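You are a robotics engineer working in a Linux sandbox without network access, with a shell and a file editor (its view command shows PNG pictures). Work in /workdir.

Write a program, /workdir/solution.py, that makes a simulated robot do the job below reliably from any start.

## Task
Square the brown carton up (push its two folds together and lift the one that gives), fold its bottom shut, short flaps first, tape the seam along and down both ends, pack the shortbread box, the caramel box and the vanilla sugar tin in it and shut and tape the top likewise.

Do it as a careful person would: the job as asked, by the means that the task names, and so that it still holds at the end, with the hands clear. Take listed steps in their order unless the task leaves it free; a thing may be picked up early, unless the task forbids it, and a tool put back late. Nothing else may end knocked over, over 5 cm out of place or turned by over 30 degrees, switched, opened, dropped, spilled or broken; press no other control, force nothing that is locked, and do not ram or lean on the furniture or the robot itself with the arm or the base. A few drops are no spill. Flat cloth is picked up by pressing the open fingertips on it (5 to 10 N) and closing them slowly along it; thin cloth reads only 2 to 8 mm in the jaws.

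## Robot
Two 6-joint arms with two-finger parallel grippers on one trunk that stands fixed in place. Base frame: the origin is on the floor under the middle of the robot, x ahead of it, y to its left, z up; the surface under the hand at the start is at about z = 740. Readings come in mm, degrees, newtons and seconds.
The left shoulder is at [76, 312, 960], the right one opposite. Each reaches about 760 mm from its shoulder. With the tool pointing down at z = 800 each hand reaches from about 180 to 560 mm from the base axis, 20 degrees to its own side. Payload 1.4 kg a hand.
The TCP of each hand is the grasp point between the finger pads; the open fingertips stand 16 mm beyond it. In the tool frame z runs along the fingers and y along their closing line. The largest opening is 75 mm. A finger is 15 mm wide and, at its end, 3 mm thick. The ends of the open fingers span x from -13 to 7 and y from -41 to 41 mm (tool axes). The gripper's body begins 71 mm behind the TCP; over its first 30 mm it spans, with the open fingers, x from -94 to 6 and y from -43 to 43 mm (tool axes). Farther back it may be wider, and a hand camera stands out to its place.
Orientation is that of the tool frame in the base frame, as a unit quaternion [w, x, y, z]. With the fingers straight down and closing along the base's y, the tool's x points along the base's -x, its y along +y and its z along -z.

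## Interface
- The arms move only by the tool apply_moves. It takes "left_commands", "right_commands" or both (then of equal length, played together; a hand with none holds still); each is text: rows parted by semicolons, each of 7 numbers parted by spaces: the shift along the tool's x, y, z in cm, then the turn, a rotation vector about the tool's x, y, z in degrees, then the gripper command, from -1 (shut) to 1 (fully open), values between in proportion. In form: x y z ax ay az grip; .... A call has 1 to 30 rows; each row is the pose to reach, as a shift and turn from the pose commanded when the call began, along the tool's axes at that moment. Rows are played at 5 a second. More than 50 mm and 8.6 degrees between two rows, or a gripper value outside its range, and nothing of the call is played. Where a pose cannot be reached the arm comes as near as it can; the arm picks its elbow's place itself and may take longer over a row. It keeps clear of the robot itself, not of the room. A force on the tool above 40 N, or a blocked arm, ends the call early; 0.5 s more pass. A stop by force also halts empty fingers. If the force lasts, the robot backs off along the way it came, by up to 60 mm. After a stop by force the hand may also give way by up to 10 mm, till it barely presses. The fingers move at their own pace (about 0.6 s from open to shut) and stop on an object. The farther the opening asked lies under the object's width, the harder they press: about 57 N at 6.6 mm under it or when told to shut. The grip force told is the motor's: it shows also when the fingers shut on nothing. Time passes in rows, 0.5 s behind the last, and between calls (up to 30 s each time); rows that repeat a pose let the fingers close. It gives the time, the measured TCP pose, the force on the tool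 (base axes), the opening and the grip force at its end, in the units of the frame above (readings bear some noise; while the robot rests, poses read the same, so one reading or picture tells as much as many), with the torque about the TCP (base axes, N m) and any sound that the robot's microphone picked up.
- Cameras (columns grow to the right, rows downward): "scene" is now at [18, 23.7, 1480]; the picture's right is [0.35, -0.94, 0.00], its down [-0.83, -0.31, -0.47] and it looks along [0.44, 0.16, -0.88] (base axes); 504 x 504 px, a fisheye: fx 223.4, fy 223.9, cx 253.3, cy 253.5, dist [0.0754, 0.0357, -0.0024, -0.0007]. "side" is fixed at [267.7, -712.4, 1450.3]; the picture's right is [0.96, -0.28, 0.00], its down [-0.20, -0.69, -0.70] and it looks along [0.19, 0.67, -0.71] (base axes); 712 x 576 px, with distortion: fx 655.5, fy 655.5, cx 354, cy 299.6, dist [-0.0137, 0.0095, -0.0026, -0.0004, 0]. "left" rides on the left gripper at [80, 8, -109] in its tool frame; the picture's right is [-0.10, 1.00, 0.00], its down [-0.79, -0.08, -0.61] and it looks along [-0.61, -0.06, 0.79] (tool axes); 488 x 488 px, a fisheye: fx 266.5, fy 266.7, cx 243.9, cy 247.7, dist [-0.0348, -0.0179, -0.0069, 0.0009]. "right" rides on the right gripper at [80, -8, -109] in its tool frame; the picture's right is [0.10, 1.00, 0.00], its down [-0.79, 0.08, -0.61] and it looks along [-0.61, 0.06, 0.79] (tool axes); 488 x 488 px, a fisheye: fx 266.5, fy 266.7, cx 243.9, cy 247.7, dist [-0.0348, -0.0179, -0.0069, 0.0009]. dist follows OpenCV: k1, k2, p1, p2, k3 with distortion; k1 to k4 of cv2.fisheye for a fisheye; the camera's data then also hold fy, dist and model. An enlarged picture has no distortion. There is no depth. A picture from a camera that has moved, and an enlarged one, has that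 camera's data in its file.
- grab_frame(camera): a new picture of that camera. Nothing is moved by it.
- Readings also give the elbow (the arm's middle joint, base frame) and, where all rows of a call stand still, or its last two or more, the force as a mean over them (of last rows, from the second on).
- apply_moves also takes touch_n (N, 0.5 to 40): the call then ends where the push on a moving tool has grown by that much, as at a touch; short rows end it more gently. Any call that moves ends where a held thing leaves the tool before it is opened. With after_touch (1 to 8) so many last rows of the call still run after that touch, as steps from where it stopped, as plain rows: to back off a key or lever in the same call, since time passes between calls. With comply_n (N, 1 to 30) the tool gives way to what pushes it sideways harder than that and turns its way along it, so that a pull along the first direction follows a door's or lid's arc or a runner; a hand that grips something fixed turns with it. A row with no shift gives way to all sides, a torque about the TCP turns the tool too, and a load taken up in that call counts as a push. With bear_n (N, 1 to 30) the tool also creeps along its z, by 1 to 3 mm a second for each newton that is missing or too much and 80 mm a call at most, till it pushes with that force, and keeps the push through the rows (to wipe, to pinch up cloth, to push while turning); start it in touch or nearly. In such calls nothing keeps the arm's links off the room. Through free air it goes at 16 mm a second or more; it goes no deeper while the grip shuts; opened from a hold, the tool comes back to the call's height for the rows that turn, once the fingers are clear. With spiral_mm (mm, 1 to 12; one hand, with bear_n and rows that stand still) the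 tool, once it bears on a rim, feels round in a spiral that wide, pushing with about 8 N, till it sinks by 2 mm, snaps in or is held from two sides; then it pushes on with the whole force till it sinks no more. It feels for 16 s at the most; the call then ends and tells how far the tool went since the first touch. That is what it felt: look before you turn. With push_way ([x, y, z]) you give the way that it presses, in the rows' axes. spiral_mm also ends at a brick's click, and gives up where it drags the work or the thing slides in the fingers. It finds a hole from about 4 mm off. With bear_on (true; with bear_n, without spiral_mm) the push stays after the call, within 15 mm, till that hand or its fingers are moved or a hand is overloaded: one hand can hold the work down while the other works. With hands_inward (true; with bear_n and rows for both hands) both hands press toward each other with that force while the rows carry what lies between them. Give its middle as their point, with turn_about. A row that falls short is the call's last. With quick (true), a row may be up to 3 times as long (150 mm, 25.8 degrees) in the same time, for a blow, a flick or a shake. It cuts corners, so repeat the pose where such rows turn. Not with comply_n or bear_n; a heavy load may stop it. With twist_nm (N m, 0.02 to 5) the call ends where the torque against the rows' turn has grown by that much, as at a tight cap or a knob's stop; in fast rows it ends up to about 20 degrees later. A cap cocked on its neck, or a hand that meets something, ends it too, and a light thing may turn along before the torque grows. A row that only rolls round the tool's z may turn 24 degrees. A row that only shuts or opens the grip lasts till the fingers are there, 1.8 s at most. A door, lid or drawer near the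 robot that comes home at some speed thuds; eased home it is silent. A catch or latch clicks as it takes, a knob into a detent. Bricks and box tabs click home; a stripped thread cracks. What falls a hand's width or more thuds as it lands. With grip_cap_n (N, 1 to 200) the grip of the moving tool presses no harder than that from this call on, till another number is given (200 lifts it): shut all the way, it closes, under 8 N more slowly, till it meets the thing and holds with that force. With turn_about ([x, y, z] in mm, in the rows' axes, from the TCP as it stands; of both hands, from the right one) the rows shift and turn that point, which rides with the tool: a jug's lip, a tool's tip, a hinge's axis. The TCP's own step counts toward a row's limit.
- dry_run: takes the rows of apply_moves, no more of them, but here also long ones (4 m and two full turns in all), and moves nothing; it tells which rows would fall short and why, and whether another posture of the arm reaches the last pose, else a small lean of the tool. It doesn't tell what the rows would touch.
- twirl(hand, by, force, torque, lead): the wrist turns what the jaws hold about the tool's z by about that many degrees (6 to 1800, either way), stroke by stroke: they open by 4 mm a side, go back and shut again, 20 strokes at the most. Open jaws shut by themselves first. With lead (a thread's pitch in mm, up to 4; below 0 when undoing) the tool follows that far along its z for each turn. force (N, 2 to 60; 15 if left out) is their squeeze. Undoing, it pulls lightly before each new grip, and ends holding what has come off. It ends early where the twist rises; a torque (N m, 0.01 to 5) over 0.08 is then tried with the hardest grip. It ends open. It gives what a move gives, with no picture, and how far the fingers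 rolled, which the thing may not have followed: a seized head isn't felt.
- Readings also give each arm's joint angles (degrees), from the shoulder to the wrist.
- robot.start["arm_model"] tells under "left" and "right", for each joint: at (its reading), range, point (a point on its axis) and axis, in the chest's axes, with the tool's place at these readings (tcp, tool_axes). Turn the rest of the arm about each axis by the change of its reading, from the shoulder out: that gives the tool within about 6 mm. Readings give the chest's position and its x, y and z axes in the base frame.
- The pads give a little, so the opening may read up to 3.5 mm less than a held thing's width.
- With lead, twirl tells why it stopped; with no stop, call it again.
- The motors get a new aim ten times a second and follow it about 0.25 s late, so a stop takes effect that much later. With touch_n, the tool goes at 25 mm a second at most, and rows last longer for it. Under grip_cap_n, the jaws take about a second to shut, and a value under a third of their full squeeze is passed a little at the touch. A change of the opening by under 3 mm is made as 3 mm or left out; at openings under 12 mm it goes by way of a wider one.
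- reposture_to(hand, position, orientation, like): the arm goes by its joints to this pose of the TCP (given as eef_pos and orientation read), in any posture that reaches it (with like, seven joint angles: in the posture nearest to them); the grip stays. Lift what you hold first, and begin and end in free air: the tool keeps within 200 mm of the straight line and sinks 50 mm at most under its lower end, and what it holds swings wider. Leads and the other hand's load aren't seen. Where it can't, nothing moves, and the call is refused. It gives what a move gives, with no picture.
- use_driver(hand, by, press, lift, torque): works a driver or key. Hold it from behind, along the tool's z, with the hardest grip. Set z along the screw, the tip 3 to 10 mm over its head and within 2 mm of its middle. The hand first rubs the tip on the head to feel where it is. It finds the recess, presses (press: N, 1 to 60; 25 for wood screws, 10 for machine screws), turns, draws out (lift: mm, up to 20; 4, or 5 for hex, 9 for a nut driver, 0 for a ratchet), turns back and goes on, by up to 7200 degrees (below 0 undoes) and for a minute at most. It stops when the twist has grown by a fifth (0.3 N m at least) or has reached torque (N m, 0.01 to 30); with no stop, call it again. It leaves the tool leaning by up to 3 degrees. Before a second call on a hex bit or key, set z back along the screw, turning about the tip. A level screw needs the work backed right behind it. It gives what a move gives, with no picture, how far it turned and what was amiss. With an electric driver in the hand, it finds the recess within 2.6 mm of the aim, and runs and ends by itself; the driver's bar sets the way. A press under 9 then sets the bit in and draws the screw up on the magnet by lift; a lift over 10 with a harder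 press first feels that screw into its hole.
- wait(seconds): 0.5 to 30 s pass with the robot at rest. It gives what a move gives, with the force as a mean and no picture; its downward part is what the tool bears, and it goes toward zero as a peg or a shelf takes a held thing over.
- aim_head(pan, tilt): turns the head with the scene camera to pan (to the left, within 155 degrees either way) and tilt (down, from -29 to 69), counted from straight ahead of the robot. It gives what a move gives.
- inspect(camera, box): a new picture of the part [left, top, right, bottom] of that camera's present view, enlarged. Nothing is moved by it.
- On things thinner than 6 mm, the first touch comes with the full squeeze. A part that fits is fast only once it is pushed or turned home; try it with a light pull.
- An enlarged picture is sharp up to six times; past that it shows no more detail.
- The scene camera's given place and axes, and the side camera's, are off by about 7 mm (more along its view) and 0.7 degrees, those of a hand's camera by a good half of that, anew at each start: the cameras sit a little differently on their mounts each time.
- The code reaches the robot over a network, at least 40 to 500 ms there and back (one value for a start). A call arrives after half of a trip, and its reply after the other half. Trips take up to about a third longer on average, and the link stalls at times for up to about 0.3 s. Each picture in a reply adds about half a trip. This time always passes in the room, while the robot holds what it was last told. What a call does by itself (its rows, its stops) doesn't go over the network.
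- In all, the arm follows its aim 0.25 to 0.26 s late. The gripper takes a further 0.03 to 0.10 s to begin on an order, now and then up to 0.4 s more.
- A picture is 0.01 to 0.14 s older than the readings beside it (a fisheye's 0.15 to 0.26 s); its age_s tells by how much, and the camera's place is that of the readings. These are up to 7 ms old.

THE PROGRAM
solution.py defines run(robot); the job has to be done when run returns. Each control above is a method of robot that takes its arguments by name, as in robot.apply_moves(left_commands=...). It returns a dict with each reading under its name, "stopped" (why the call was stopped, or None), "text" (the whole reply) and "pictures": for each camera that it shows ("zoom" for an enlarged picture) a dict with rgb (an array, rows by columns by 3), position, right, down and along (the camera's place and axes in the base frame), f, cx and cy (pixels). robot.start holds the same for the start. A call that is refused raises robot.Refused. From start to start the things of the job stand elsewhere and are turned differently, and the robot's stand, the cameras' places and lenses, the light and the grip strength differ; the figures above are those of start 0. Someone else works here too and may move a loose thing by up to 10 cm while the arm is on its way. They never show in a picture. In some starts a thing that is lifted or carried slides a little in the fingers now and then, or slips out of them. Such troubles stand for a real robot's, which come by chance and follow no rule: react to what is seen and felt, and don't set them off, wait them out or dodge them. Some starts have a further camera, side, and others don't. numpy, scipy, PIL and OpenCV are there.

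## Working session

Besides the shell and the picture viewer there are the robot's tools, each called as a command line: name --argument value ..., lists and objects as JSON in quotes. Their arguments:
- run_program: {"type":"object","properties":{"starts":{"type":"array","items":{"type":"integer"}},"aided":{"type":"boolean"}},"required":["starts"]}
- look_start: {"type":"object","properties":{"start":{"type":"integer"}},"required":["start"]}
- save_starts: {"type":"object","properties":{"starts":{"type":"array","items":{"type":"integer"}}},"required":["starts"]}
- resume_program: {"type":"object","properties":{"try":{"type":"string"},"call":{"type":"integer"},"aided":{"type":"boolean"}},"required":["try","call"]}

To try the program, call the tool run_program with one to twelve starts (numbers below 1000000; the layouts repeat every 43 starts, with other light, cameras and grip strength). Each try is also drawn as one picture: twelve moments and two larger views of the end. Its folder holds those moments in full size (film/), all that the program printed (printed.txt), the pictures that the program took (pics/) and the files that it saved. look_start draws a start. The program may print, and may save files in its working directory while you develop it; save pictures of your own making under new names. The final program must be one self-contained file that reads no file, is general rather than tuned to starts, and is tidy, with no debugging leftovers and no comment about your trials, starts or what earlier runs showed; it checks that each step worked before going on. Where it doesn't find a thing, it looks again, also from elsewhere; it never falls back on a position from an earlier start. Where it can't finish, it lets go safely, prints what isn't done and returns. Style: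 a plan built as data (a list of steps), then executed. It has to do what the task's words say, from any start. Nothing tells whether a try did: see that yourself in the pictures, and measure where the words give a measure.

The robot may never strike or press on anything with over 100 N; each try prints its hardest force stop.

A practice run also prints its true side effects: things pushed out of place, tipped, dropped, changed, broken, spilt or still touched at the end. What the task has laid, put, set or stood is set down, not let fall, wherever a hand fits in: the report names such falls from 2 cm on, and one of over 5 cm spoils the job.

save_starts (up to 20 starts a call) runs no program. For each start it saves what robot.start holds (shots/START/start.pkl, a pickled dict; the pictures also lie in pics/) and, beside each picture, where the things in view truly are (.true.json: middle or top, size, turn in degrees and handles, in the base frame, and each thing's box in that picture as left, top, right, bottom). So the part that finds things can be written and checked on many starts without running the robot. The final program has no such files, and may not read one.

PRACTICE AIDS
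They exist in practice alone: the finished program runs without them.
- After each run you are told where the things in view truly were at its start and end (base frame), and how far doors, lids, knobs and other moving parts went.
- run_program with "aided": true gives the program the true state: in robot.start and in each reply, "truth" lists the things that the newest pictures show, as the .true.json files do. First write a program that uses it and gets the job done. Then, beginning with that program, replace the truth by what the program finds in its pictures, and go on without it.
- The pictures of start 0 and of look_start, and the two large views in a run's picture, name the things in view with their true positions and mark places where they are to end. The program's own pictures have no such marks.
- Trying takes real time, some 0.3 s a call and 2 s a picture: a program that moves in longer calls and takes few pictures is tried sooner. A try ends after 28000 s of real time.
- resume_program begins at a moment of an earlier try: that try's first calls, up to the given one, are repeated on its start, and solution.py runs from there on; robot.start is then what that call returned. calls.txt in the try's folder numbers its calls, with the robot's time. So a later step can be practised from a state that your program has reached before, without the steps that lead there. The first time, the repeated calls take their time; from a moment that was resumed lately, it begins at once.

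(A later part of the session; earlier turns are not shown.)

run_program --starts '[22,26,19,25]' --aided true

```text
start 22: the program ran to its end; ended at 959 s after 390 calls; force stops 0; side effects: none; picture: runs/119_start22/film.png
truly, at the start (base frame, mm): brown carton middle [480.0, -207.0, 742.0], turned -86.0 degrees; shortbread box middle [477.0, 11.0, 769.0], turned 13.0 degrees; brown carton inside top [436.0, -211.0, 818.0], turned -86.0 degrees; caramel box middle [451.0, 112.0, 766.0], turned 17.0 degrees; vanilla sugar tin middle [434.0, 217.0, 768.0], turned 22.0 degrees; brown carton left bottom flap middle [393.0, -179.0, 748.0], turned to 0.0 degrees (shut 90.0, open 0.0); brown carton front bottom flap middle [392.0, -214.0, 742.0], turned to 0.0 degrees (shut 90.0, open 0.0); brown carton left wall middle [478.0, -172.0, 748.0], turned to 2.0 degrees (shut 90.0, open 0.0); brown carton back bottom flap middle [403.0, -364.0, 751.0], turned to 0.0 degrees (shut 90.0, open 0.0); sweets board middle [451.0, 112.0, 744.0], turned 17.0 degrees; brown carton back wall middle [492.0, -357.0, 751.0], turned to 178.0 degrees (shut 90.0, open 0.0); brown carton left top flap middle [562.0, -166.0, 748.0], turned to 0.0 degrees (shut 90.0, open 0.0); brown carton right bottom flap middle [410.0, -398.0, 744.0], turned to -0.0 degrees (shut 90.0, open 0.0); brown carton front top flap middle [569.0, -200.0, 742.0], turned to 0.0 degrees (shut 90.0, open 0.0); brown carton right wall middle [495.0, -392.0, 744.0], turned to 2.0 degrees (shut 90.0, open 0.0); brown carton back top flap middle [581.0, -350.0, 751.0], turned to 0.0 degrees (shut 90.0, open 0.0)
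truly, at the end (base frame, mm): brown carton middle [375.0, -212.0, 896.0], turned -30.0 degrees; shortbread box middle [477.0, 11.0, 769.0], turned 13.0 degrees; brown carton inside top [397.0, -173.0, 819.0], turned -30.0 degrees; caramel box middle [451.0, 112.0, 766.0], turned 17.0 degrees; vanilla sugar tin middle [434.0, 217.0, 768.0], turned 22.0 degrees; brown carton front top flap middle [330.0, -289.0, 896.0], turned to -1.2 degrees (shut 90.0, open 0.0); red tape gun middle [401.0, -609.0, 778.0], turned 0.0 degrees; tape board middle [412.0, -612.0, 744.0], turned -95.0 degrees; brown carton right top flap middle [431.0, -343.0, 819.0], turned to 0.0 degrees (shut 90.0, open 0.0); brown carton left top flap middle [238.0, -231.0, 818.0], turned to -0.0 degrees (shut 90.0, open 0.0); brown carton back top flap middle [335.0, -291.0, 742.0], turned to 1.0 degrees (shut 90.0, open 0.0); brown carton right wall middle [474.0, -269.0, 819.0], turned to 88.0 degrees (shut 90.0, open 0.0); brown carton left wall middle [280.0, -157.0, 819.0], turned to 88.0 degrees (shut 90.0, open 0.0)
truly, parts that move: brown carton left bottom flap turns from 90 (shut) to 0 (open) degrees: 0 at the start, 0 to 153.5 on the way, 91.7 at the end; brown carton front bottom flap turns from 90 (shut) to 0 (open) degrees: 0 at the start, 0 to 90.4 on the way, 52.9 at the end; brown carton left wall turns from 90 (shut) to 0 (open) degrees: 2 at the start, 2 to 133.8 on the way, 88 at the end; brown carton back bottom flap turns from 90 (shut) to 0 (open) degrees: 0 at the start, -18.4 to 1.9 on the way, -0.6 at the end; brown carton back wall turns from 90 (shut) to 0 (open) degrees: 178 at the start, 46.2 to 178 on the way, 92 at the end; brown carton left top flap turns from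 90 (shut) to 0 (open) degrees: 0 at the start, 0 to 0 on the way, -0 at the end; brown carton right bottom flap turns from 90 (shut) to 0 (open) degrees: -0 at the start, -0.1 to 152.3 on the way, 91 at the end; brown carton front top flap turns from 90 (shut) to 0 (open) degrees: 0 at the start, -2.9 to 5.4 on the way, -1.2 at the end
 -210.0 916.5 | x -0.64 0.77 0.00]
  plan pinching ('1', 64.0, ['right'])
TROUBLE Trouble('the carton was not found') @ ['fold', 'shift', 'slide', 'approach', 'find_carton', '_f', 'find']
 <> c(375 -212 896) y-30 t180 fb=53 lb=92 rb=91 lw=88 
  see carton (319 -384 180) sc 0.19 (retry 0.08) sk90  err (-57.8 -171.5 30.0)
== 10 fold the bottom's far long flap [3] call 272 t 678 cpu 83
  plan taping ('-50', None)
  plan sealing_place [450.0 -210.0 916.5 | x -0.64 0.77 0.00]
  plan pinching ('1', 64.0, ['right'])
  see carton (317 -410 -180) sc 0.19 (retry 0.09) sk90  err (-59.8 -196.7 30.2)
  plan pinching ('1', 64.0, ['right'])
TROUBLE Trouble('the carton was not found') @ ['fold', 'shift', 'slide', 'approach', 'find_carton', '_f', 'find']
 <> c(375 -212 896) y-30 t180 fb=53 lb=92 rb=91 lw=88 
TROUBLE in recover the carton was not found
== 10 fold the bottom's far long flap [4] call 302 t 748 cpu 94
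  plan taping ('-50', None)
  plan sealing_place [450.0 -210.0 916.5 | x -0.64 0.77 0.00]
  plan pinching ('1', 64.0, ['right'])
TROUBLE Trouble('the carton was not found') @ ['fold', 'shift', 'slide', 'approach', 'find_carton', '_f', 'find']
 <> c(375 -212 896) y-30 t180 fb=53 lb=92 rb=91 lw=88 
  see carton (322 -371 174) sc 0.17 (retry -0.00) sk90  err (-54.5 -158.5 24.2)
== 10 fold the bottom's far long flap [5] call 323 t 798 cpu 102
  plan taping ('-50', None)
  plan sealing_place [450.0 -210.0 916.5 | x -0.64 0.77 0.00]
  plan pinching ('1', 64.0, ['right'])
  see carton (318 -400 180) sc 0.21 (retry 0.11) sk90  err (-59.0 -187.0 29.9)
  plan pinching ('1', 64.0, ['right'])
TROUBLE Trouble('the carton was not found') @ ['fold', 'shift', 'slide', 'approach', 'find_carton', '_f', 'find']
 <> c(375 -212 896) y-30 t180 fb=53 lb=92 rb=91 lw=88 
  see carton (324 -370 174) sc 0.17 (retry 0.07) sk90  err (-53.2 -156.5 23.7)
== 10 fold the bottom's far long flap [6] call 352 t 863 cpu 112
  plan taping ('-50', None)
  plan sealing_place [450.0 -210.0 916.5 | x -0.64 0.77 0.00]
  plan pinching ('1', 64.0, ['right'])
  see carton (317 -394 180) sc 0.19 (retry 0.12) sk90  err (-59.6 -181.0 30.0)
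  plan pinching ('1', 64.0, ['right'])
  see carton (316 -425 180) sc 0.17 (retry 0.11) sk90  err (-61.0 -211.6 30.0)
  plan pinching ('1', 64.0, ['right'])
TROUBLE Trouble('the carton was not found') @ ['fold', 'shift', 'slide', 'approach', 'find_carton', '_f', 'find']
 <> c(375 -212 896) y-30 t180 fb=53 lb=92 rb=91 lw=88 
TROUBLE in recover the carton was not found
GAVE UP

start 26: the program ran to its end; ended at 641 s after 263 calls; force stops 0; side effects: none; picture: runs/119_start26/film.png
truly, at the start (base frame, mm): brown carton middle [521.0, -199.0, 742.0], turned -83.0 degrees; shortbread box middle [502.0, 71.0, 769.0], turned -93.0 degrees; brown carton inside top [477.0, -204.0, 818.0], turned -83.0 degrees; caramel box middle [607.0, 69.0, 766.0], turned -88.0 degrees; vanilla sugar tin middle [713.0, 57.0, 768.0], turned -84.0 degrees; brown carton left bottom flap middle [433.0, -174.0, 748.0], turned to 0.0 degrees (shut 90.0, open 0.0); brown carton front bottom flap middle [433.0, -209.0, 742.0], turned to 0.0 degrees (shut 90.0, open 0.0); brown carton left wall middle [517.0, -164.0, 748.0], turned to 2.0 degrees (shut 90.0, open 0.0); brown carton back bottom flap middle [451.0, -358.0, 751.0], turned to 0.0 degrees (shut 90.0, open 0.0); brown carton back wall middle [539.0, -348.0, 751.0], turned to 178.0 degrees (shut 90.0, open 0.0); brown carton left top flap middle [602.0, -154.0, 748.0], turned to 0.0 degrees (shut 90.0, open 0.0); brown carton front top flap middle [610.0, -188.0, 742.0], turned to 0.0 degrees (shut 90.0, open 0.0)
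truly, at the end (base frame, mm): brown carton middle [393.0, -271.0, 866.0], turned -55.0 degrees; shortbread box middle [502.0, 71.0, 769.0], turned -93.0 degrees; brown carton inside top [455.0, -226.0, 911.0], turned -55.0 degrees; caramel box middle [607.0, 69.0, 766.0], turned -88.0 degrees; vanilla sugar tin middle [713.0, 57.0, 768.0], turned -84.0 degrees; brown carton front bottom flap middle [389.0, -273.0, 955.0], turned to -7.5 degrees (shut 90.0, open 0.0); brown carton right bottom flap middle [524.0, -325.0, 951.0], turned to 0.1 degrees (shut 90.0, open 0.0); brown carton front top flap middle [393.0, -270.0, 778.0], turned to 0.4 degrees (shut 90.0, open 0.0); brown carton right wall middle [525.0, -325.0, 866.0], turned to 83.2 degrees (shut 90.0, open 0.0)
truly, parts that move: brown carton left bottom flap turns from 90 (shut) to 0 (open) degrees: 0 at the start, 0 to 75.7 on the way, 40.9 at the end; brown carton front bottom flap turns from 90 (shut) to 0 (open) degrees: 0 at the start, -7.5 to 0.1 on the way, -7.5 at the end; brown carton left wall turns from 90 (shut) to 0 (open) degrees: 2 at the start, 2 to 133 on the way, 83.2 at the end; brown carton back bottom flap turns from 90 (shut) to 0 (open) degrees: 0 at the start, -6.5 to 3.3 on the way, -0 at the end; brown carton back wall turns from 90 (shut) to 0 (open) degrees: 178 at the start, 47 to 178 on the way, 96.8 at the end; brown carton left top flap turns from 90 (shut) to 0 (open) degrees: 0 at the start, 0 to 0 on the way, 0 at the end; brown carton front top flap turns from 90 (shut) to 0 (open) degrees: 0 at the start, -1.6 to 3.9 on the way, 0.4 at the end; brown carton back top flap turns from 90 (shut) to 0 (open) degrees: 0 at the start, 0 to 2.1 on the way, 1 at the end
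LE Trouble("out of the right arm's reach") @ ['fold', 'shift', 'slide', 'approach', 'find_carton', '_f', 'find', 'look_over', 'travel']
 <> c(393 -271 866) y-55 t90 fb=-8 lb=41 lw=83 
TROUBLE in recover out of the right arm's reach
== 5 fold the bottom's left short flap [2] call 208 t 516 cpu 57
  plan folding ('-30', ('right', -30, -45, 22))
  plan sealing_place [480.0 -190.0 916.5 | x -0.67 0.74 0.00]
  plan pinching ('11', 64.0, ['right'])
TROUBLE Trouble("out of the right arm's reach") @ ['fold', 'shift', 'slide', 'approach', 'find_carton', '_f', 'find', 'look_over', 'travel']
 <> c(393 -271 866) y-55 t90 fb=-8 lb=41 lw=83 
TROUBLE in recover out of the right arm's reach
== 5 fold the bottom's left short flap [3] call 220 t 542 cpu 62
  plan folding ('-30', ('right', -30, -45, 22))
  plan sealing_place [480.0 -190.0 916.5 | x -0.67 0.74 0.00]
  plan pinching ('11', 64.0, ['right'])
TROUBLE Trouble("out of the right arm's reach") @ ['fold', 'shift', 'slide', 'approach', 'find_carton', '_f', 'find', 'look_over', 'travel']
 <> c(393 -271 866) y-55 t90 fb=-8 lb=41 lw=83 
TROUBLE in recover out of the right arm's reach
== 5 fold the bottom's left short flap [4] call 231 t 567 cpu 67
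  plan folding ('-30', ('right', -30, -45, 22))
  plan sealing_place [480.0 -190.0 916.5 | x -0.67 0.74 0.00]
  plan pinching ('11', 64.0, ['right'])
TROUBLE Trouble("out of the right arm's reach") @ ['fold', 'shift', 'slide', 'approach', 'find_carton', '_f', 'find', 'look_over', 'travel']
 <> c(393 -271 866) y-55 t90 fb=-8 lb=41 lw=83 
TROUBLE in recover out of the right arm's reach
== 5 fold the bottom's left short flap [5] call 242 t 592 cpu 72
  plan folding ('-30', ('right', -30, -45, 22))
  plan sealing_place [480.0 -190.0 916.5 | x -0.67 0.74 0.00]
  plan pinching ('11', 64.0, ['right'])
TROUBLE Trouble("out of the right arm's reach") @ ['fold', 'shift', 'slide', 'approach', 'find_carton', '_f', 'find', 'look_over', 'travel']
 <> c(393 -271 866) y-55 t90 fb=-8 lb=41 lw=83 
TROUBLE in recover out of the right arm's reach
== 5 fold the bottom's left short flap [6] call 252 t 616 cpu 77
  plan folding ('-30', ('right', -30, -45, 22))
  plan sealing_place [480.0 -190.0 916.5 | x -0.67 0.74 0.00]
  plan pinching ('11', 64.0, ['right'])
TROUBLE Trouble("out of the right arm's reach") @ ['fold', 'shift', 'slide', 'approach', 'find_carton', '_f', 'find', 'look_over', 'travel']
 <> c(393 -271 866) y-55 t90 fb=-8 lb=41 lw=83 
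TROUBLE in recover out of the right arm's reach
GAVE UP

start 19: the program ran to its end; ended at 1792 s after 649 calls; force stops 0; side effects: none; picture: runs/119_start19/film.png
truly, at the start (base frame, mm): shortbread box middle [483.0, 331.0, 769.0], turned -136.0 degrees; brown carton inside top [442.0, -30.0, 818.0], turned -116.0 degrees; caramel box middle [557.0, 257.0, 766.0], turned -132.0 degrees; vanilla sugar tin middle [626.0, 176.0, 768.0], turned -128.0 degrees; brown carton back bottom flap middle [338.0, -146.0, 751.0], turned to 0.0 degrees (shut 90.0, open 0.0); sweets board middle [557.0, 257.0, 744.0], turned -132.0 degrees; brown carton right bottom flap middle [326.0, -179.0, 744.0], turned to -0.0 degrees (shut 90.0, open 0.0); brown carton front bottom flap middle [402.0, -11.0, 742.0], turned to 0.0 degrees (shut 90.0, open 0.0); brown carton left bottom flap middle [421.0, 19.0, 748.0], turned to 0.0 degrees (shut 90.0, open 0.0); brown carton back wall middle [418.0, -184.0, 751.0], turned to 178.0 degrees (shut 90.0, open 0.0); brown carton right wall middle [403.0, -216.0, 744.0], turned to 2.0 degrees (shut 90.0, open 0.0); brown carton left wall middle [498.0, -17.0, 748.0], turned to 2.0 degrees (shut 90.0, open 0.0); brown carton back top flap middle [498.0, -222.0, 751.0], turned to 0.0 degrees (shut 90.0, open 0.0); brown carton right top flap middle [479.0, -252.0, 744.0], turned to -0.0 degrees (shut 90.0, open 0.0); brown carton front top flap middle [563.0, -87.0, 742.0], turned to 0.0 degrees (shut 90.0, open 0.0); brown carton left top flap middle [574.0, -54.0, 748.0], turned to 0.0 degrees (shut 90.0, open 0.0)
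truly, at the end (base frame, mm): brown carton middle [395.0, 102.0, 792.0], turned -81.0 degrees; shortbread box middle [278.0, 69.0, 767.0], turned 101.0 degrees; brown carton inside top [319.0, 90.0, 748.0], turned -81.0 degrees; caramel box middle [351.0, 92.0, 765.0], turned -78.0 degrees; vanilla sugar tin middle [309.0, 94.0, 805.0], turned -168.0 degrees; brown carton left wall middle [301.0, 202.0, 792.0], turned to 91.2 degrees (shut 90.0, open 0.0); tape board middle [544.0, -495.0, 744.0], turned -84.0 degrees; red tape gun middle [547.0, -508.0, 778.0], turned 29.0 degrees; brown carton left top flap middle [306.0, 164.0, 838.0], turned to 91.6 degrees (shut 90.0, open 0.0)
truly, parts that move: brown carton back bottom flap turns from 90 (shut) to 0 (open) degrees: 0 at the start, -17.1 to 90.4 on the way, 90 at the end; brown carton right bottom flap turns from 90 (shut) to 0 (open) degrees: -0 at the start, -0 to 153.5 on the way, 89.7 at the end; brown carton front bottom flap turns from 90 (shut) to 0 (open) degrees: 0 at the start, -0.1 to 90.4 on the way, 90 at the end; brown carton left bottom flap turns from 90 (shut) to 0 (open) degrees: 0 at the start, 0 to 153.7 on the way, 89.7 at the end; brown carton back wall turns from 90 (shut) to 0 (open) degrees: 178 at the start, 45 to 178 on the way, 88.8 at the end; brown carton right wall turns from 90 (shut) to 0 (open) degrees: 2 at the start, 2 to 135 on the way, 91.2 at the end; brown carton left wall turns from 90 (shut) to 0 (open) degrees: 2 at the start, 2 to 135 on the way, 91.2 at the end; brown carton back top flap turns from 90 (shut) to 0 (open) degrees: 0 at the start, -6.9 to 90.3 on the way, 50.7 at the end
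0 rb=90 bt=51 ft=53 lt=92 rt=88 lw=91 
TROUBLE in recover out of the right arm's reach
== 23 tape the top along and down both ends [2] call 589 t 1660 cpu 102
  plan taping ('-50', None)
  plan sealing_place [465.0 -150.0 844.0 | x -0.64 0.77 0.00]
  plan towing ('15', 64.0, ['right'])
TROUBLE Trouble("out of the right arm's reach") @ ['tape2', 'tape', 'shift', 'slide', 'approach', 'find_carton', '_f', 'find', 'look_over', 'travel']
 <> c(395 102 792) y-81 t90 bb=90 fb=90 lb=90 rb=90 bt=51 ft=53 lt=92 rt=88 lw=91 
TROUBLE in recover out of the right arm's reach
== 23 tape the top along and down both ends [3] call 601 t 1686 cpu 106
  plan taping ('-50', None)
  plan sealing_place [465.0 -150.0 844.0 | x -0.64 0.77 0.00]
  plan towing ('15', 64.0, ['right'])
TROUBLE Trouble("out of the right arm's reach") @ ['tape2', 'tape', 'shift', 'slide', 'approach', 'find_carton', '_f', 'find', 'look_over', 'travel']
 <> c(395 102 792) y-81 t90 bb=90 fb=90 lb=90 rb=90 bt=51 ft=53 lt=92 rt=88 lw=91 
TROUBLE in recover out of the right arm's reach
== 23 tape the top along and down both ends [4] call 613 t 1712 cpu 110
  plan taping ('-50', None)
  plan sealing_place [465.0 -150.0 844.0 | x -0.64 0.77 0.00]
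  plan towing ('15', 64.0, ['right'])
TROUBLE Trouble("out of the right arm's reach") @ ['tape2', 'tape', 'shift', 'slide', 'approach', 'find_carton', '_f', 'find', 'look_over', 'travel']
 <> c(395 102 792) y-81 t90 bb=90 fb=90 lb=90 rb=90 bt=51 ft=53 lt=92 rt=88 lw=91 
TROUBLE in recover out of the right arm's reach
== 23 tape the top along and down both ends [5] call 625 t 1738 cpu 115
  plan taping ('-50', None)
  plan sealing_place [465.0 -150.0 844.0 | x -0.64 0.77 0.00]
  plan towing ('15', 64.0, ['right'])
TROUBLE Trouble("out of the right arm's reach") @ ['tape2', 'tape', 'shift', 'slide', 'approach', 'find_carton', '_f', 'find', 'look_over', 'travel']
 <> c(395 102 792) y-81 t90 bb=90 fb=90 lb=90 rb=90 bt=51 ft=53 lt=92 rt=88 lw=91 
TROUBLE in recover out of the right arm's reach
== 23 tape the top along and down both ends [6] call 637 t 1765 cpu 119
  plan taping ('-50', None)
  plan sealing_place [465.0 -150.0 844.0 | x -0.64 0.77 0.00]
  plan towing ('15', 64.0, ['right'])
TROUBLE Trouble("out of the right arm's reach") @ ['tape2', 'tape', 'shift', 'slide', 'approach', 'find_carton', '_f', 'find', 'look_over', 'travel']
 <> c(395 102 792) y-81 t90 bb=90 fb=90 lb=90 rb=90 bt=51 ft=53 lt=92 rt=88 lw=91 
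TROUBLE in recover out of the right arm's reach
GAVE UP

start 25: the program ran to its end; ended at 1114 s after 395 calls; force stops 0; side effects: none; picture: runs/119_start25/film.png
truly, at the start (base frame, mm): brown carton middle [521.0, -157.0, 742.0], turned -96.0 degrees; shortbread box middle [625.0, 171.0, 769.0], turned 117.0 degrees; brown carton inside top [477.0, -152.0, 818.0], turned -96.0 degrees; caramel box middle [532.0, 122.0, 766.0], turned 121.0 degrees; vanilla sugar tin middle [434.0, 81.0, 768.0], turned 125.0 degrees; brown carton front bottom flap middle [433.0, -147.0, 742.0], turned to 0.0 degrees (shut 90.0, open 0.0); brown carton back bottom flap middle [417.0, -296.0, 751.0], turned to 0.0 degrees (shut 90.0, open 0.0); brown carton left bottom flap middle [441.0, -113.0, 748.0], turned to 0.0 degrees (shut 90.0, open 0.0); brown carton left wall middle [525.0, -122.0, 748.0], turned to 2.0 degrees (shut 90.0, open 0.0); brown carton back wall middle [505.0, -306.0, 751.0], turned to 178.0 degrees (shut 90.0, open 0.0); brown carton front top flap middle [610.0, -166.0, 742.0], turned to 0.0 degrees (shut 90.0, open 0.0); brown carton left top flap middle [609.0, -131.0, 748.0], turned to 0.0 degrees (shut 90.0, open 0.0); brown carton back top flap middle [593.0, -315.0, 751.0], turned to 0.0 degrees (shut 90.0, open 0.0); sweets board middle [532.0, 122.0, 744.0], turned 121.0 degrees; red tape gun middle [497.0, -555.0, 778.0], turned 9.0 degrees; tape board middle [508.0, -556.0, 744.0], turned -86.0 degrees
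truly, at the end (base frame, mm): brown carton middle [493.0, -254.0, 792.0], turned -101.0 degrees; shortbread box middle [625.0, 171.0, 769.0], turned 117.0 degrees; brown carton inside top [418.0, -239.0, 748.0], turned -101.0 degrees; caramel box middle [532.0, 122.0, 766.0], turned 121.0 degrees; vanilla sugar tin middle [434.0, 81.0, 768.0], turned 125.0 degrees; brown carton right top flap middle [396.0, -353.0, 877.0], turned to -0.8 degrees (shut 90.0, open 0.0); brown carton right wall middle [396.0, -352.0, 792.0], turned to 87.4 degrees (shut 90.0, open 0.0); brown carton back top flap middle [342.0, -231.0, 881.0], turned to 1.0 degrees (shut 90.0, open 0.0); red tape gun middle [496.0, -572.0, 778.0], turned 28.0 degrees; tape board middle [508.0, -556.0, 744.0], turned -86.0 degrees; brown carton right bottom flap middle [402.0, -315.0, 746.0], turned to 89.8 degrees (shut 90.0, open 0.0); brown carton back wall middle [342.0, -231.0, 792.0], turned to 92.6 degrees (shut 90.0, open 0.0); brown carton front top flap middle [498.0, -255.0, 881.0], turned to -7.1 degrees (shut 90.0, open 0.0)
truly, parts that move: brown carton front bottom flap turns from 90 (shut) to 0 (open) degrees: 0 at the start, -6.9 to 90.3 on the way, 90.1 at the end; brown carton back bottom flap turns from 90 (shut) to 0 (open) degrees: 0 at the start, -6.7 to 90.4 on the way, 90.1 at the end; brown carton left bottom flap turns from 90 (shut) to 0 (open) degrees: 0 at the start, 0 to 149.6 on the way, 89.8 at the end; brown carton left wall turns from 90 (shut) to 0 (open) degrees: 2 at the start, 2 to 133.4 on the way, 87.4 at the end; brown carton back wall turns from 90 (shut) to 0 (open) degrees: 178 at the start, 46.6 to 178 on the way, 92.6 at the end; brown carton front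 top flap turns from 90 (shut) to 0 (open) degrees: 0 at the start, -41.1 to 10 on the way, -7.1 at the end; brown carton left top flap turns from 90 (shut) to 0 (open) degrees: 0 at the start, 0 to 0 on the way, -0 at the end; brown carton back top flap turns from 90 (shut) to 0 (open) degrees: 0 at the start, -3.6 to 5 on the way, 1 at the end
-45, 0, 0)
  plan relaying ('-6', ([475.0 -75.0 760.0 | x 1.00 0.00 0.00], -1))
   picking 15 (-1, -30, 7, 0)
TROUBLE TypeError("'Pose' object is not iterable") @ ['pack2', 'pack', 'relay', 'draw_near', 'g']
 <> c(493 -254 792) y-101 t90 bb=90 fb=90 lb=90 rb=90 ft=-7 lw=87 
  see carton (415 -242 80) sc 0.32 sk90  err (-2.1 0.4 1.4)
== 14 pack the shortbread box [4] call 371 t 1074 cpu 102
  goods short [np.float64(0.68)] (627 171 769 -63) (625 171 769 117)
  plan relaying ('13', ([370.0 0.0 760.0 | x -0.50 0.87 0.00], 1))
  plan relaying ('-10', ([475.0 -75.0 760.0 | x 1.00 0.00 0.00], -1))
   picking 15 (-1, -45, 0, 0)
  plan relaying ('-10', ([475.0 -75.0 760.0 | x 1.00 0.00 0.00], -1))
   picking 15 (-1, -45, 0, 0)
  plan relaying ('-7', ([475.0 -75.0 760.0 | x 1.00 0.00 0.00], -1))
   picking 15 (-1, -30, 7, 0)
TROUBLE TypeError("'Pose' object is not iterable") @ ['pack2', 'pack', 'relay', 'draw_near', 'g']
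 <> c(493 -254 792) y-101 t90 bb=90 fb=90 lb=90 rb=90 ft=-7 lw=87 
  see carton (416 -243 80) sc 0.32 sk90  err (-1.5 -0.2 1.1)
== 14 pack the shortbread box [5] call 379 t 1087 cpu 104
  goods short [np.float64(0.68)] (627 171 769 -63) (625 171 769 117)
  plan relaying ('13', ([370.0 0.0 760.0 | x -0.50 0.87 0.00], 1))
  plan relaying ('-10', ([475.0 -75.0 760.0 | x 1.00 0.00 0.00], -1))
   picking 15 (-1, -45, 0, 0)
  plan relaying ('-10', ([475.0 -75.0 760.0 | x 1.00 0.00 0.00], -1))
   picking 15 (-1, -45, 0, 0)
  plan relaying ('-6', ([475.0 -75.0 760.0 | x 1.00 0.00 0.00], -1))
   picking 15 (-1, -30, 7, 0)
TROUBLE TypeError("'Pose' object is not iterable") @ ['pack2', 'pack', 'relay', 'draw_near', 'g']
 <> c(493 -254 792) y-101 t90 bb=90 fb=90 lb=90 rb=90 ft=-7 lw=87 
  see carton (417 -243 80) sc 0.33 sk90  err (-0.9 -0.2 1.4)
== 14 pack the shortbread box [6] call 387 t 1100 cpu 107
  goods short [np.float64(0.69)] (627 171 769 -63) (625 171 769 117)
  plan relaying ('13', ([370.0 0.0 760.0 | x -0.50 0.87 0.00], 1))
  plan relaying ('-10', ([475.0 -75.0 760.0 | x 1.00 0.00 0.00], -1))
   picking 15 (-1, -45, 0, 0)
  plan relaying ('-10', ([475.0 -75.0 760.0 | x 1.00 0.00 0.00], -1))
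   picking 15 (-1, -45, 0, 0)
  plan relaying ('-6', ([475.0 -75.0 760.0 | x 1.00 0.00 0.00], -1))
   picking 15 (-1, -30, 7, 0)
TROUBLE TypeError("'Pose' object is not iterable") @ ['pack2', 'pack', 'relay', 'draw_near', 'g']
 <> c(493 -254 792) y-101 t90 bb=90 fb=90 lb=90 rb=90 ft=-7 lw=87 
  see carton (416 -243 80) sc 0.31 sk90  err (-1.5 -0.2 1.1)
GAVE UP
```

```bash
cd /workdir/runs; for s in 22 26; do echo "=========== $s"; awk '/^== 4 /{p=1} p{print} /TROUBLE/{n++} n>=1&&/<>/{exit}' 119_start$s/printed.txt | cut -c1-190 | head -90; done
```

```text
=========== 22
== 4 stand it bottom up [0] call 124 t 263 cpu 27
  plan sealing_place [450.0 -210.0 916.5 | x -0.64 0.77 0.00]
  plan raising ('13', ([450.0 -210.0 916.5 | x -0.64 0.77 0.00], 'left', (1, -60, 24.0), 28, 0))
  see carton (488 -255 2) sc 0.40 sk90 lying err (-1.3 4.0 -1.6)
  see carton (430 -217 130) sc 0.29 sk86  err (-5.1 1.8 0.6)
   flaps (2, 0, 2, -2) 86
== 5 fold the bottom's left short flap [0] call 135 t 302 cpu 32
  plan folding ('14', ('right', 0, -15, 22))
  plan folding ('14', ('right', 0, -15, 22))
  see carton (433 -217 130) sc 0.36 sk86  err (-2.4 1.8 -0.2)
folded  R(407 -163 877) F(1 1 4) <> c(377 -268 866) y-50 t90 bb=-3 lb=134 lw=88 
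  see carton (424 -206 131) sc 0.37 sk86  err (-4.9 0.9 0.6)
   rest (70, 0, 2, -2) 86 tip 43 -40
 <> c(368 -254 866) y-50 t90 bb=-3 lb=72 lw=88 
== 6 fold the bottom's right short flap [0] call 144 t 330 cpu 34
  plan folding ('10', ('right', -15, 0, 22))
  plan folding ('13', ('right', -30, 15, 22))
  see carton (426 -206 131) sc 0.39 sk86  err (-3.0 0.3 0.6)
folded  R(473 -256 892) F(1 -3 7) <> c(359 -240 866) y-49 t90 bb=-3 lb=83 rb=131 bt=2 lw=87 
  see carton (415 -191 133) sc 0.28 sk86  err (-2.6 0.4 0.6)
   rest (70, 0, 74, -2) 86 tip -87 -24
 <> c(359 -240 866) y-48 t90 bb=-3 lb=72 rb=72 lw=87 
== 7 pinch the bottom's left short flap level [0] call 153 t 355 cpu 35
  plan crimping ('12', ('right', 1, 10, 15))
  plan crimping ('12', ('right', 1, 10, 15))
  see carton (415 -191 133) sc 0.37 sk86  err (-2.6 0.4 0.6)
level   R(332 -125 915) F(-0 -1 2) <> c(359 -240 866) y-48 t90 bb=-3 lb=91 rb=72 lw=87 
deep    R(332 -126 885) F(-0 -0 3) o56.1 <> c(353 -235 866) y-49 t90 bb=-3 lb=128 rb=72 lw=87 
   !stop 158 stopped in row 2 (right hand): the held thing left the tool; the comma
        L(291 388 983) F(1 -0 0) o29.7 R(332 -127 882) F(-1 -0 1) o31.5 <> c(352 -233 866) y-49 t90 bb=-3 lb=140 rb=71 lw=87 
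   ! 158 stopped in row 2 (right hand): the held thing left the tool; the commanded pose is now the measured one
   d 32 gf 2        R(332 -127 882) F(-1 -0 1) o31.5 <> c(352 -233 866) y-49 t90 bb=-3 lb=140 rb=71 lw=87 
   !stop 159 stopped in row 1 (right hand): the held thing left the tool; the comma
        L(291 388 983) F(0 0 -0) o29.7 R(332 -128 882) F(0 -0 0) o19.5 <> c(356 -238 866) y-48 t90 bb=-3 lb=154 rb=71 lw=87 
   ! 159 stopped in row 1 (right hand): the held thing left the tool; the commanded pose is now the measured one
   d 34 gf 4        R(332 -128 882) F(0 -0 0) o19.5 <> c(356 -238 866) y-48 t90 bb=-3 lb=154 rb=71 lw=87 
   d 34 gf 4        R(331 -127 882) F(0 0 -0) o19.5 <> c(356 -238 866) y-48 t90 bb=-3 lb=154 rb=71 lw=87 
   anchor right True (3 0)
  see carton (409 -184 131) sc 0.29 sk86  err (-2.9 0.2 0.7)
   rest (100, 0, 74, -2) 86
 <> c(351 -231 866) y-50 t90 bb=-3 lb=102 rb=71 lw=87 
== 8 pinch the bottom's right short flap level [0] call 166 t 392 cpu 37
  plan crimping ('10', ('right', -1, 20, 15))
  plan crimping ('10', ('right', -1, 20, 15))
  see carton (409 -184 131) sc 0.34 sk86  err (-2.9 0.2 0.7)
level   R(462 -274 913) F(0 1 2) <> c(350 -232 866) y-50 t90 bb=-3 lb=93 rb=94 lw=88 
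deep    R(458 -273 880) F(1 1 3) o55.5 <> c(354 -238 866) y-49 t90 bb=-3 lb=93 rb=126 lw=88 
   !stop 171 stopped in row 3 (right hand): the held thing left the tool; the comma
        L(291 388 983) F(0 0 -1) o29.7 R(458 -274 880) F(0 0 0) o36.9 <> c(351 -237 866) y-48 t90 bb=-3 lb=93 rb=137 lw=88 
   ! 171 stopped in row 3 (right hand): the held thing left the tool; the commanded pose is now the measured one
   d 36 gf 2        R(458 -274 880) F(0 0 0) o36.9 <> c(351 -237 866) y-48 t90 bb=-3 lb=93 rb=137 lw=88 
   !stop 172 stopped in row 2 (right hand): the held thing left the tool; the comma
        L(291 388 983) F(0 -0 -2) o29.7 R(459 -274 880) F(1 -1 1) o22.2 <> c(346 -233 866) y-47 t90 bb=-3 lb=93 rb=152 lw=88 
   ! 172 stopped in row 2 (right hand): the held thing left the tool; the commanded pose is now the measured one
   d 37 gf 3        R(459 -274 880) F(1 -1 1) o22.2 <> c(346 -233 866) y-47 t90 bb=-3 lb=93 rb=152 lw=88 
   d 37 gf 4        R(459 -274 879) F(-1 -0 -0) o22.2 <> c(346 -233 866) y-47 t90 bb=-3 lb=93 rb=152 lw=88 
   anchor right True (3 0)
  see carton (410 -192 136) sc 0.26 sk86  err (-2.9 1.0 0.5)
   rest (100, 0, 97, -2) 86
 <> c(357 -245 866) y-45 t90 bb=-3 lb=93 rb=92 lw=88 
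== 9 fold the bottom's near long flap [0] call 179 t 429 cpu 38
  plan taping ('12', (5, (50, 0), (0, 60, -70)))
  plan folding ('15', ('right', 0, 45, 22))
  plan folding ('10', ('right', 45, 0, 22))
  plan folding ('15', ('right', 0, 45, 22))
  see carton (411 -193 136) sc 0.33 sk86  err (-2.3 0.4 0.5)
folded  R(413 -250 917) F(-5 1 17) <> c(361 -242 866) y-45 t90 bb=-3 fb=90 lb=93 rb=92 bt=6 ft=-3 lw=88 
TROUBLE Trouble('the carton was not found') @ ['fold', 'find_carton', '_f', 'find']
 <> c(375 -212 896) y-30 t180 fb=53 lb=92 rb=91 lw=88 
=========== 26
== 4 stand it bottom up [0] call 117 t 266 cpu 25
  plan sealing_place [480.0 -190.0 916.5 | x -0.67 0.74 0.00]
  plan raising ('13', ([480.0 -190.0 916.5 | x -0.67 0.74 0.00], 'left', (1, -60, 24.0), 15, 0))
  see carton (532 -222 5) sc 0.48 sk90 lying err (-2.6 -0.3 -1.3)
  see carton (456 -195 130) sc 0.20 (retry 0.19) sk86  err (-4.4 2.3 -0.6)
   flaps (0, 0, 2, 2) 86
== 5 fold the bottom's left short flap [0] call 131 t 314 cpu 36
  plan folding ('13', ('right', 0, -15, 22))
  plan pinching ('11', 64.0, ['right'])
  plan pinching ('11', 64.0, ['right'])
  see carton (456 -195 131) sc 0.21 (retry 0.20) sk86  err (-4.4 2.3 -0.4)
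  see carton (457 -201 131) sc 0.27 sk86  err (-4.3 -0.9 0.6)
   spread 1 32 11 ['right']
 <> c(400 -247 866) y-49 t90 fb=-6 lw=87 
  plan pinching ('15', 64.0, ['left'])
  plan pinching ('15', 64.0, ['left'])
  see carton (457 -201 131) sc 0.26 sk86  err (-4.3 -0.9 0.6)
  see carton (441 -201 125) sc 0.18 (retry 0.18) sk86  err (-4.0 1.6 -0.6)
   spread 3 32 15 ['left']
 <> c(378 -242 866) y-55 t90 fb=-6 lw=85 
  plan folding ('15', ('right', 0, -15, 22))
  see carton (438 -199 125) sc 0.23 sk86  err (-6.9 3.7 0.2)
folded  R(418 -121 913) F(-2 2 14) <> c(388 -258 866) y-55 t90 fb=-8 lb=76 lw=86 
  see carton (460 -230 126) sc 0.37 (retry 0.10) sk88  err (-0.1 3.0 1.0)
   rest (-10, 5, 2, 5) 88.0 tip 113 -3
 <> c(393 -271 866) y-55 t90 fb=-8 lb=41 lw=83 
  plan folding ('13', ('right', 0, -15, 22))
  plan pinching ('9', 64.0, ['right'])
  plan pinching ('9', 64.0, ['right'])
  see carton (591 -319 164) sc 0.35 (retry 0.13) sk88  err (130.9 -85.8 39.1)
  plan pinching ('15', 64.0, ['right'])
TROUBLE Trouble("out of the right arm's reach") @ ['fold', 'spread', 'approach', 'find_carton', '_f', 'find', 'look_over', 'travel']
 <> c(393 -271 866) y-55 t90 fb=-8 lb=41 lw=83 
```

```bash
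cd /workdir/runs; s=19; awk '/^== 21 /{p=1} p{print} /TROUBLE/{if(p)n++} n>=2&&/<>/{exit}' 119_start$s/printed.txt | cut -c1-200 | head -70; grep -n "TROUBLE\|FORCED\|spread\|tow lag" 119_start19/printed.txt | head -20 | cut -c1-160; grep -n "FORCED" -A14 119_start19/printed.txt | cut -c1-170 | head -40
```

```text
== 21 fold the top's near long flap [0] call 501 t 1368 cpu 89
  plan taping ('12', (15, (50, 0), (0, 60, -55)))
  plan folding ('11', ('right', 0, 30, 22))
  plan folding ('15', ('right', 60, 15, 22))
  plan folding ('11', ('right', 0, 30, 22))
  see carton (459 -160 129) sc 0.34 sk90  err (-2.4 2.1 0.4)
folded  R(457 -205 843) F(-0 1 16) <> c(532 -110 792) y-50 t90 bb=90 fb=90 lb=90 rb=90 bt=90 ft=-6 lt=92 rt=90 lw=91 
  see carton (470 -156 130) sc 0.36 sk90  err (-1.7 1.7 0.1)
   rest (91, 56, 85, -6) 90 tip -29 -1
 <> c(532 -110 792) y-50 t90 bb=90 fb=90 lb=90 rb=90 bt=53 ft=-6 lt=92 rt=86 lw=91 
== 22 fold the top's far long flap [0] call 510 t 1416 cpu 91
  plan taping ('12', (15, (50, 0), (0, 60, -55)))
  plan folding ('15', ('right', 60, 15, 22))
  plan folding ('15', ('right', 60, 15, 22))
  see carton (470 -156 130) sc 0.34 sk90  err (-1.7 1.7 0.1)
folded  R(472 -105 843) F(1 1 14) <> c(532 -110 792) y-50 t90 bb=90 fb=90 lb=90 rb=90 bt=60 ft=90 lt=92 rt=90 lw=91 
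  see carton (470 -156 130) sc 0.43 sk90  err (-1.7 2.2 0.3)
   rest (91, 56, 85, 54) 90 tip 38 -1
 <> c(532 -110 792) y-50 t90 bb=90 fb=90 lb=90 rb=90 bt=53 ft=53 lt=92 rt=88 lw=91 
== 23 tape the top along and down both ends [0] call 519 t 1465 cpu 92
  plan taping ('12', (15, (50, 0), (0, 60, -55)))
  plan taping ('12', (15, (50, 0), (0, 60, -55)))
  see tape gun (501 -527 30) sc 0.71  err (-3.1 1.6 -0.3)
  see tape gun (502 -530 30) sc 0.72  err (-2.3 -0.5 -0.5)
  plan taping ('12', (15, (50, 0), (0, 60, -55)))
  see carton (471 -156 130) sc 0.41 sk90  err (-1.1 2.2 0.3)
hold    L(415 -92 845) F(-1 1 14) o24.6
 <> c(532 -110 792) y-50 t90 bb=90 fb=90 lb=90 rb=90 bt=90 ft=90 lt=92 rt=90 lw=91 
   at (85 1 1)
    grip 0.85 moved (7 4)
   roll (-123, -5, 105, 5, 0) r roller(-134 -0 -11) slant 103 F(-5 0 -5)
   roll (-55, 16, 80, 1, 7)  roller(-108 30 -7) slant 74 F(-10 -3 -4)
    grip 0.27 moved (2 10)
   ! 544 heard: snap
   roll (95, 16, 38, 1, 7) s roller(112 18 -30) slant 43 F(-2 3 -3)
    grip 0.20 moved (21 5)
   roll (123, 6, 38, 0, 2)  roller(120 10 -7) slant 39 F(-1 2 -3)
   roll (123, -58, 38, -7, 1)  roller(62 46 -36) slant 29 F(-1 -1 -0)
   roll (123, -58, 38, -9, 1)  roller(45 64 -31) slant 25 F(0 -0 -3)
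   roll (123, -58, 57, -5, 0)  roller(64 28 -47) slant 48 F(-0 -1 -5)
   roll (123, -58, 68, -5, 0)  roller(57 13 -40) slant 59 F(0 2 -4)
   roll (160, 40, 55, 0, 0)  roller(162 -2 38) slant 55 F(0 0 -5)
    grip 0.15 moved (15 19)
  see carton (591 -24 94) sc 0.19 (retry 0.06) sk90  err (271.9 -115.8 -5.3)
TROUBLE Trouble('the tape does not run along the seam and down both ends') @ ['tape2', 'tape']
 <> c(395 102 792) y-81 t90 bb=90 fb=90 lb=90 rb=90 bt=51 ft=53 lt=92 rt=88 lw=91 
TROUBLE in recover out of the right arm's reach
== 23 tape the top along and down both ends [1] call 577 t 1633 cpu 98
  plan taping ('-50', None)
  plan sealing_place [465.0 -150.0 844.0 | x -0.64 0.77 0.00]
  plan towing ('15', 64.0, ['right'])
TROUBLE Trouble("out of the right arm's reach") @ ['tape2', 'tape', 'shift', 'slide', 'approach', 'find_carton', '_f', 'find', 'look_over', 'travel']
 <> c(395 102 792) y-81 t90 bb=90 fb=90 lb=90 rb=90 bt=51 ft=53 lt=92 rt=88 lw=91 
145:FORCED TOW
148:   tow lag ['(-4 -4 0)']
150:   tow lag ['(1 1 0)']
187:   tow lag ['(7 9 0)', '(-16 9 -0)']
189:   tow lag ['(-1 0 0)', '(-4 2 -0)']
191:   tow lag ['(-1 0 0)', '(-2 2 -0)']
241:FORCED DRAW
243:TROUBLE TypeError("'Pose' object is not iterable") @ ['pack2', 'draw_near', 'g']
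268:   spread 1 32 15 ['right']
274:   spread 3 32 15 ['left']
362:TROUBLE Trouble('the tape does not run along the seam and down both ends') @ ['tape2', 'tape']
364:TROUBLE in recover out of the right arm's reach
369:TROUBLE Trouble("out of the right arm's reach") @ ['tape2', 'tape', 'shift', 'slide', 'approach', 'find_carton', '_f', 'find', 'look_over', 'travel']
371:TROUBLE in recover out of the right arm's reach
376:TROUBLE Trouble("out of the right arm's reach") @ ['tape2', 'tape', 'shift', 'slide', 'approach', 'find_carton', '_f', 'find', 'look_over', 'travel']
378:TROUBLE in recover out of the right arm's reach
383:TROUBLE Trouble("out of the right arm's reach") @ ['tape2', 'tape', 'shift', 'slide', 'approach', 'find_carton', '_f', 'find', 'look_over', 'travel']
385:TROUBLE in recover out of the right arm's reach
390:TROUBLE Trouble("out of the right arm's reach") @ ['tape2', 'tape', 'shift', 'slide', 'approach', 'find_carton', '_f', 'find', 'look_over', 'travel']
392:TROUBLE in recover out of the right arm's reach
145:FORCED TOW
146-  plan towing ('15', 64.0, ['right'])
147-  see carton (466 -143 133) sc 0.37 sk90  err (-0.8 1.9 0.1)
148-   tow lag ['(-4 -4 0)']
149-tow     R(469 -138 919) F(2 1 8) o63.9 <> c(387 -212 865) y-48 t90 bb=90 fb=53 lb=93 rb=93 bt=-3 ft=10 lw=88 
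150-   tow lag ['(1 1 0)']
151-tow     R(464 -144 919) F(2 2 9) o63.9 <> c(382 -217 866) y-47 t90 bb=90 fb=53 lb=93 rb=93 bt=-3 ft=8 lw=88 
152-  see carton (439 -167 133) sc 0.42 sk90  err (-1.2 1.1 0.1)
153- <> c(381 -218 866) y-47 t90 bb=53 fb=53 lb=93 rb=93 ft=2 lw=87 
154-  plan taping ('15', (15, (50, 0), (0, 60, -62)))
155-  plan taping ('15', (15, (50, 0), (0, 60, -62)))
156-  see tape gun (530 -491 11) sc 0.71  err (-2.1 3.0 -0.7)
157-  plan parking ('10', ([506.5 -522.7 778.0 | x 0.86 0.51 0.00],))
158-  see tape gun (535 -492 10) sc 0.75  err (3.3 1.7 -1.2)
159-    grip 0.17 moved (15 13)
--
241:FORCED DRAW
242-  goods vanil [np.float64(0.47)] (625 175 768 53) (626 176 768 -128)
243-TROUBLE TypeError("'Pose' object is not iterable") @ ['pack2', 'draw_near', 'g']
244- <> c(519 -114 792) y-52 t90 bb=90 fb=90 lb=90 rb=90 ft=-8 lw=87 
245-  see carton (460 -162 128) sc 0.22 sk90  err (-0.9 2.1 0.1)
246-== 16 pack the vanilla sugar tin [1] call 401 t 1100 cpu 79
247-  goods vanil [np.float64(0.49)] (625 179 768 53) (626 176 768 -128)
248-  plan relaying ('11', ([370.0 45.0 759.0 | x 0.77 0.64 0.00], -1))
249-  plan relaying ('10', ([370.0 30.0 759.0 | x 0.94 0.34 0.00], 1))
250-   picking 12 (1, -30, -7, 0)
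251-   refind 0.59 top 0.77 (626 178 53) (626 176 768 -128)
252-picked  L(635 187 794) F(3 -3 -3) o55.6
253-down    L(384 31 758) F(1 0 4) o55.0
254-   ! 414 left hand out of reach, approached as far as the arm can: row 1 (row 1: the arm can't take that pose from this posture; short by 0
255-   anchor left True (30 3)
```

```bash
cd /workdir/runs; sed -n '178,190p' 119_start22/calls.txt | cut -c1-220; ls 119_start22/pics | sed -n '50,90p' | tr '\n' ' '; ls 119_start22/film; cat /workdir/dev/sheet.py
```

```text
178 429.1 s reposture_to
179 429.3 s inspect
180 434.5 s apply_moves
181 434.7 s inspect
182 436.5 s apply_moves
183 438.5 s apply_moves
184 444.0 s apply_moves
185 469.6 s wait
186 474.0 s apply_moves
187 478.6 s apply_moves
188 478.7 s inspect
189 482.0 s apply_moves
190 484.4 s apply_moves
075_right.png 079_right.json 079_right.png 082_right.json 082_right.png 086_right.json 086_right.png 093_scene.json 093_scene.png 094_scene.json 094_scene.png 095_zoom.json 095_zoom.png 096_scene.json 096_scene.png 097_zoom.json 097_zoom.png 098_scene.json 098_scene.png 099_zoom.json 099_zoom.png 100_zoom.json 100_zoom.png 101_zoom.json 101_zoom.png 102_zoom.json 102_zoom.png 103_zoom.json 103_zoom.png 108_zoom.json 108_zoom.png 111_zoom.json 111_zoom.png 135_zoom.json 135_zoom.png 139_zoom.json 139_zoom.png 142_zoom.json 142_zoom.png 152_zoom.json 152_zoom.png 00_0s.png
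01_34s.png
02_79s.png
03_117s.png
04_141s.png
05_204s.png
06_309s.png
07_444s.png
08_616s.png
09_725s.png
10_857s.png
11_959s.png
#!/usr/bin/env python3
"""sheet.py [run|last] [first] [count] [cols] [width] : contact sheet of a run's pictures -> /tmp/a.png ; prints printed.txt with -p"""
import sys,glob,os
from PIL import Image, ImageDraw
a=sys.argv[1:]
run=sorted(glob.glob('/workdir/runs/*'),key=lambda p:int(os.path.basename(p).split('_')[0]))[-1] if not a or a[0]=='last' else glob.glob('/workdir/runs/%03d_start%s'%(int(a[0].split('_')[0]),(a[0].split('_')+['*'])[1]))[0]
files=[f for f in sorted(glob.glob(run+'/pics/*.png')) if not os.path.basename(f).startswith('000_')]
files=[f for f in files if not os.environ.get('Z') or 'zoom' in f]
sel=a[1] if len(a)>1 else ':'
if ':' in sel:
    lo,hi=sel.split(':'); files=files[int(lo) if lo else None:int(hi) if hi else None]
else:
    files=[f for n in sel.split(',') for f in files if int(os.path.basename(f).split('_')[0])==int(n)]
cols=int(a[2]) if len(a)>2 else 3
w=int(a[3]) if len(a)>3 else 520
ims=[Image.open(f).convert('RGB') for f in files]
h=max(int(w*i.height/i.width) for i in ims)
W=Image.new('RGB',(w*min(cols,len(ims)),h*((len(ims)+cols-1)//cols)))
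for k,(f,i) in enumerate(zip(files,ims)):
    i=i.resize((w,int(w*i.height/i.width)),Image.LANCZOS); ImageDraw.Draw(i).text((3,3),os.path.basename(f),fill=(255,255,0))
    W.paste(i,(w*(k%cols),h*(k//cols)))
W.save('/tmp/a.png'); print(run,len(ims),W.size)
```

```bash
cd /workdir/dev; ls ../runs/119_start22/pics | awk -F_ '$1>=179 && $1<=215' | grep png | tr '\n' ' '; python3 - <<'EOF'
from PIL import Image
import glob
R='/workdir/runs/119_start22/'
fs=[glob.glob(R+'pics/%03d_*.png'%k)[0] for k in (181,188)]+[R+'film/07_444s.png']
ims=[Image.open(f).convert('RGB') for f in fs]; ims=[i.resize((int(i.width*520/i.height),520)) for i in ims]
W=Image.new('RGB',(sum(i.width for i in ims),520)); x=0
for i in ims: W.paste(i,(x,0)); x+=i.width
W.save('/tmp/a.png')
EOF
grep -n "^== 11" -A32 ../runs/119_start19/printed.txt | cut -c1-170 | tail -18
```

```text
186_zoom.png 188_zoom.png 201_zoom.png 203_zoom.png 215_zoom.png 159-    grip 0.17 moved (15 13)
160-  see tape gun (502 -525 30) sc 0.75  err (-3.3 1.5 -0.4)
161-  see tape gun (504 -525 30) sc 0.71  err (-1.3 1.5 -0.4)
162-  plan taping ('15', (15, (50, 0), (0, 60, -62)))
163-  see carton (438 -166 133) sc 0.40 sk90  err (-2.4 2.3 0.3)
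164-hold    L(385 -108 919) F(-1 1 15) o24.8
165- <> c(381 -218 866) y-47 t90 bb=90 fb=90 lb=93 rb=93 lw=87 
166-   at (79 -1 3)
167-    grip 0.80 moved (5 1)
168-   roll (-123, -5, 105, 5, 0) rr roller(-123 3 -11) slant 106 F(-8 -1 -4)
169-   roll (-55, 16, 80, 1, 7) rr roller(-49 0 15) slant 81 F(-1 0 4)
170-    grip 0.81 moved (0 0)
171-   roll (95, 16, 38, 1, 7) rrrrrrr roller(95 1 16) slant 38 F(-2 1 3)
172-    grip 0.82 moved (0 0)
173-   roll (123, 6, 38, 0, 2)  roller(125 2 -3) slant 39 F(-1 0 -4)
174-   roll (123, -58, 38, -7, 1) r roller(89 27 -51) slant 32 F(4 0 -3)
175-   ! 269 heard: snap
176-   roll (123, -58, 57, -5, 0) s roller(87 19 -56) slant 51 F(4 1 -3)Traceback (most recent call last):
  File "<stdin>", line 4, in <module>
IndexError: list index out of range
```

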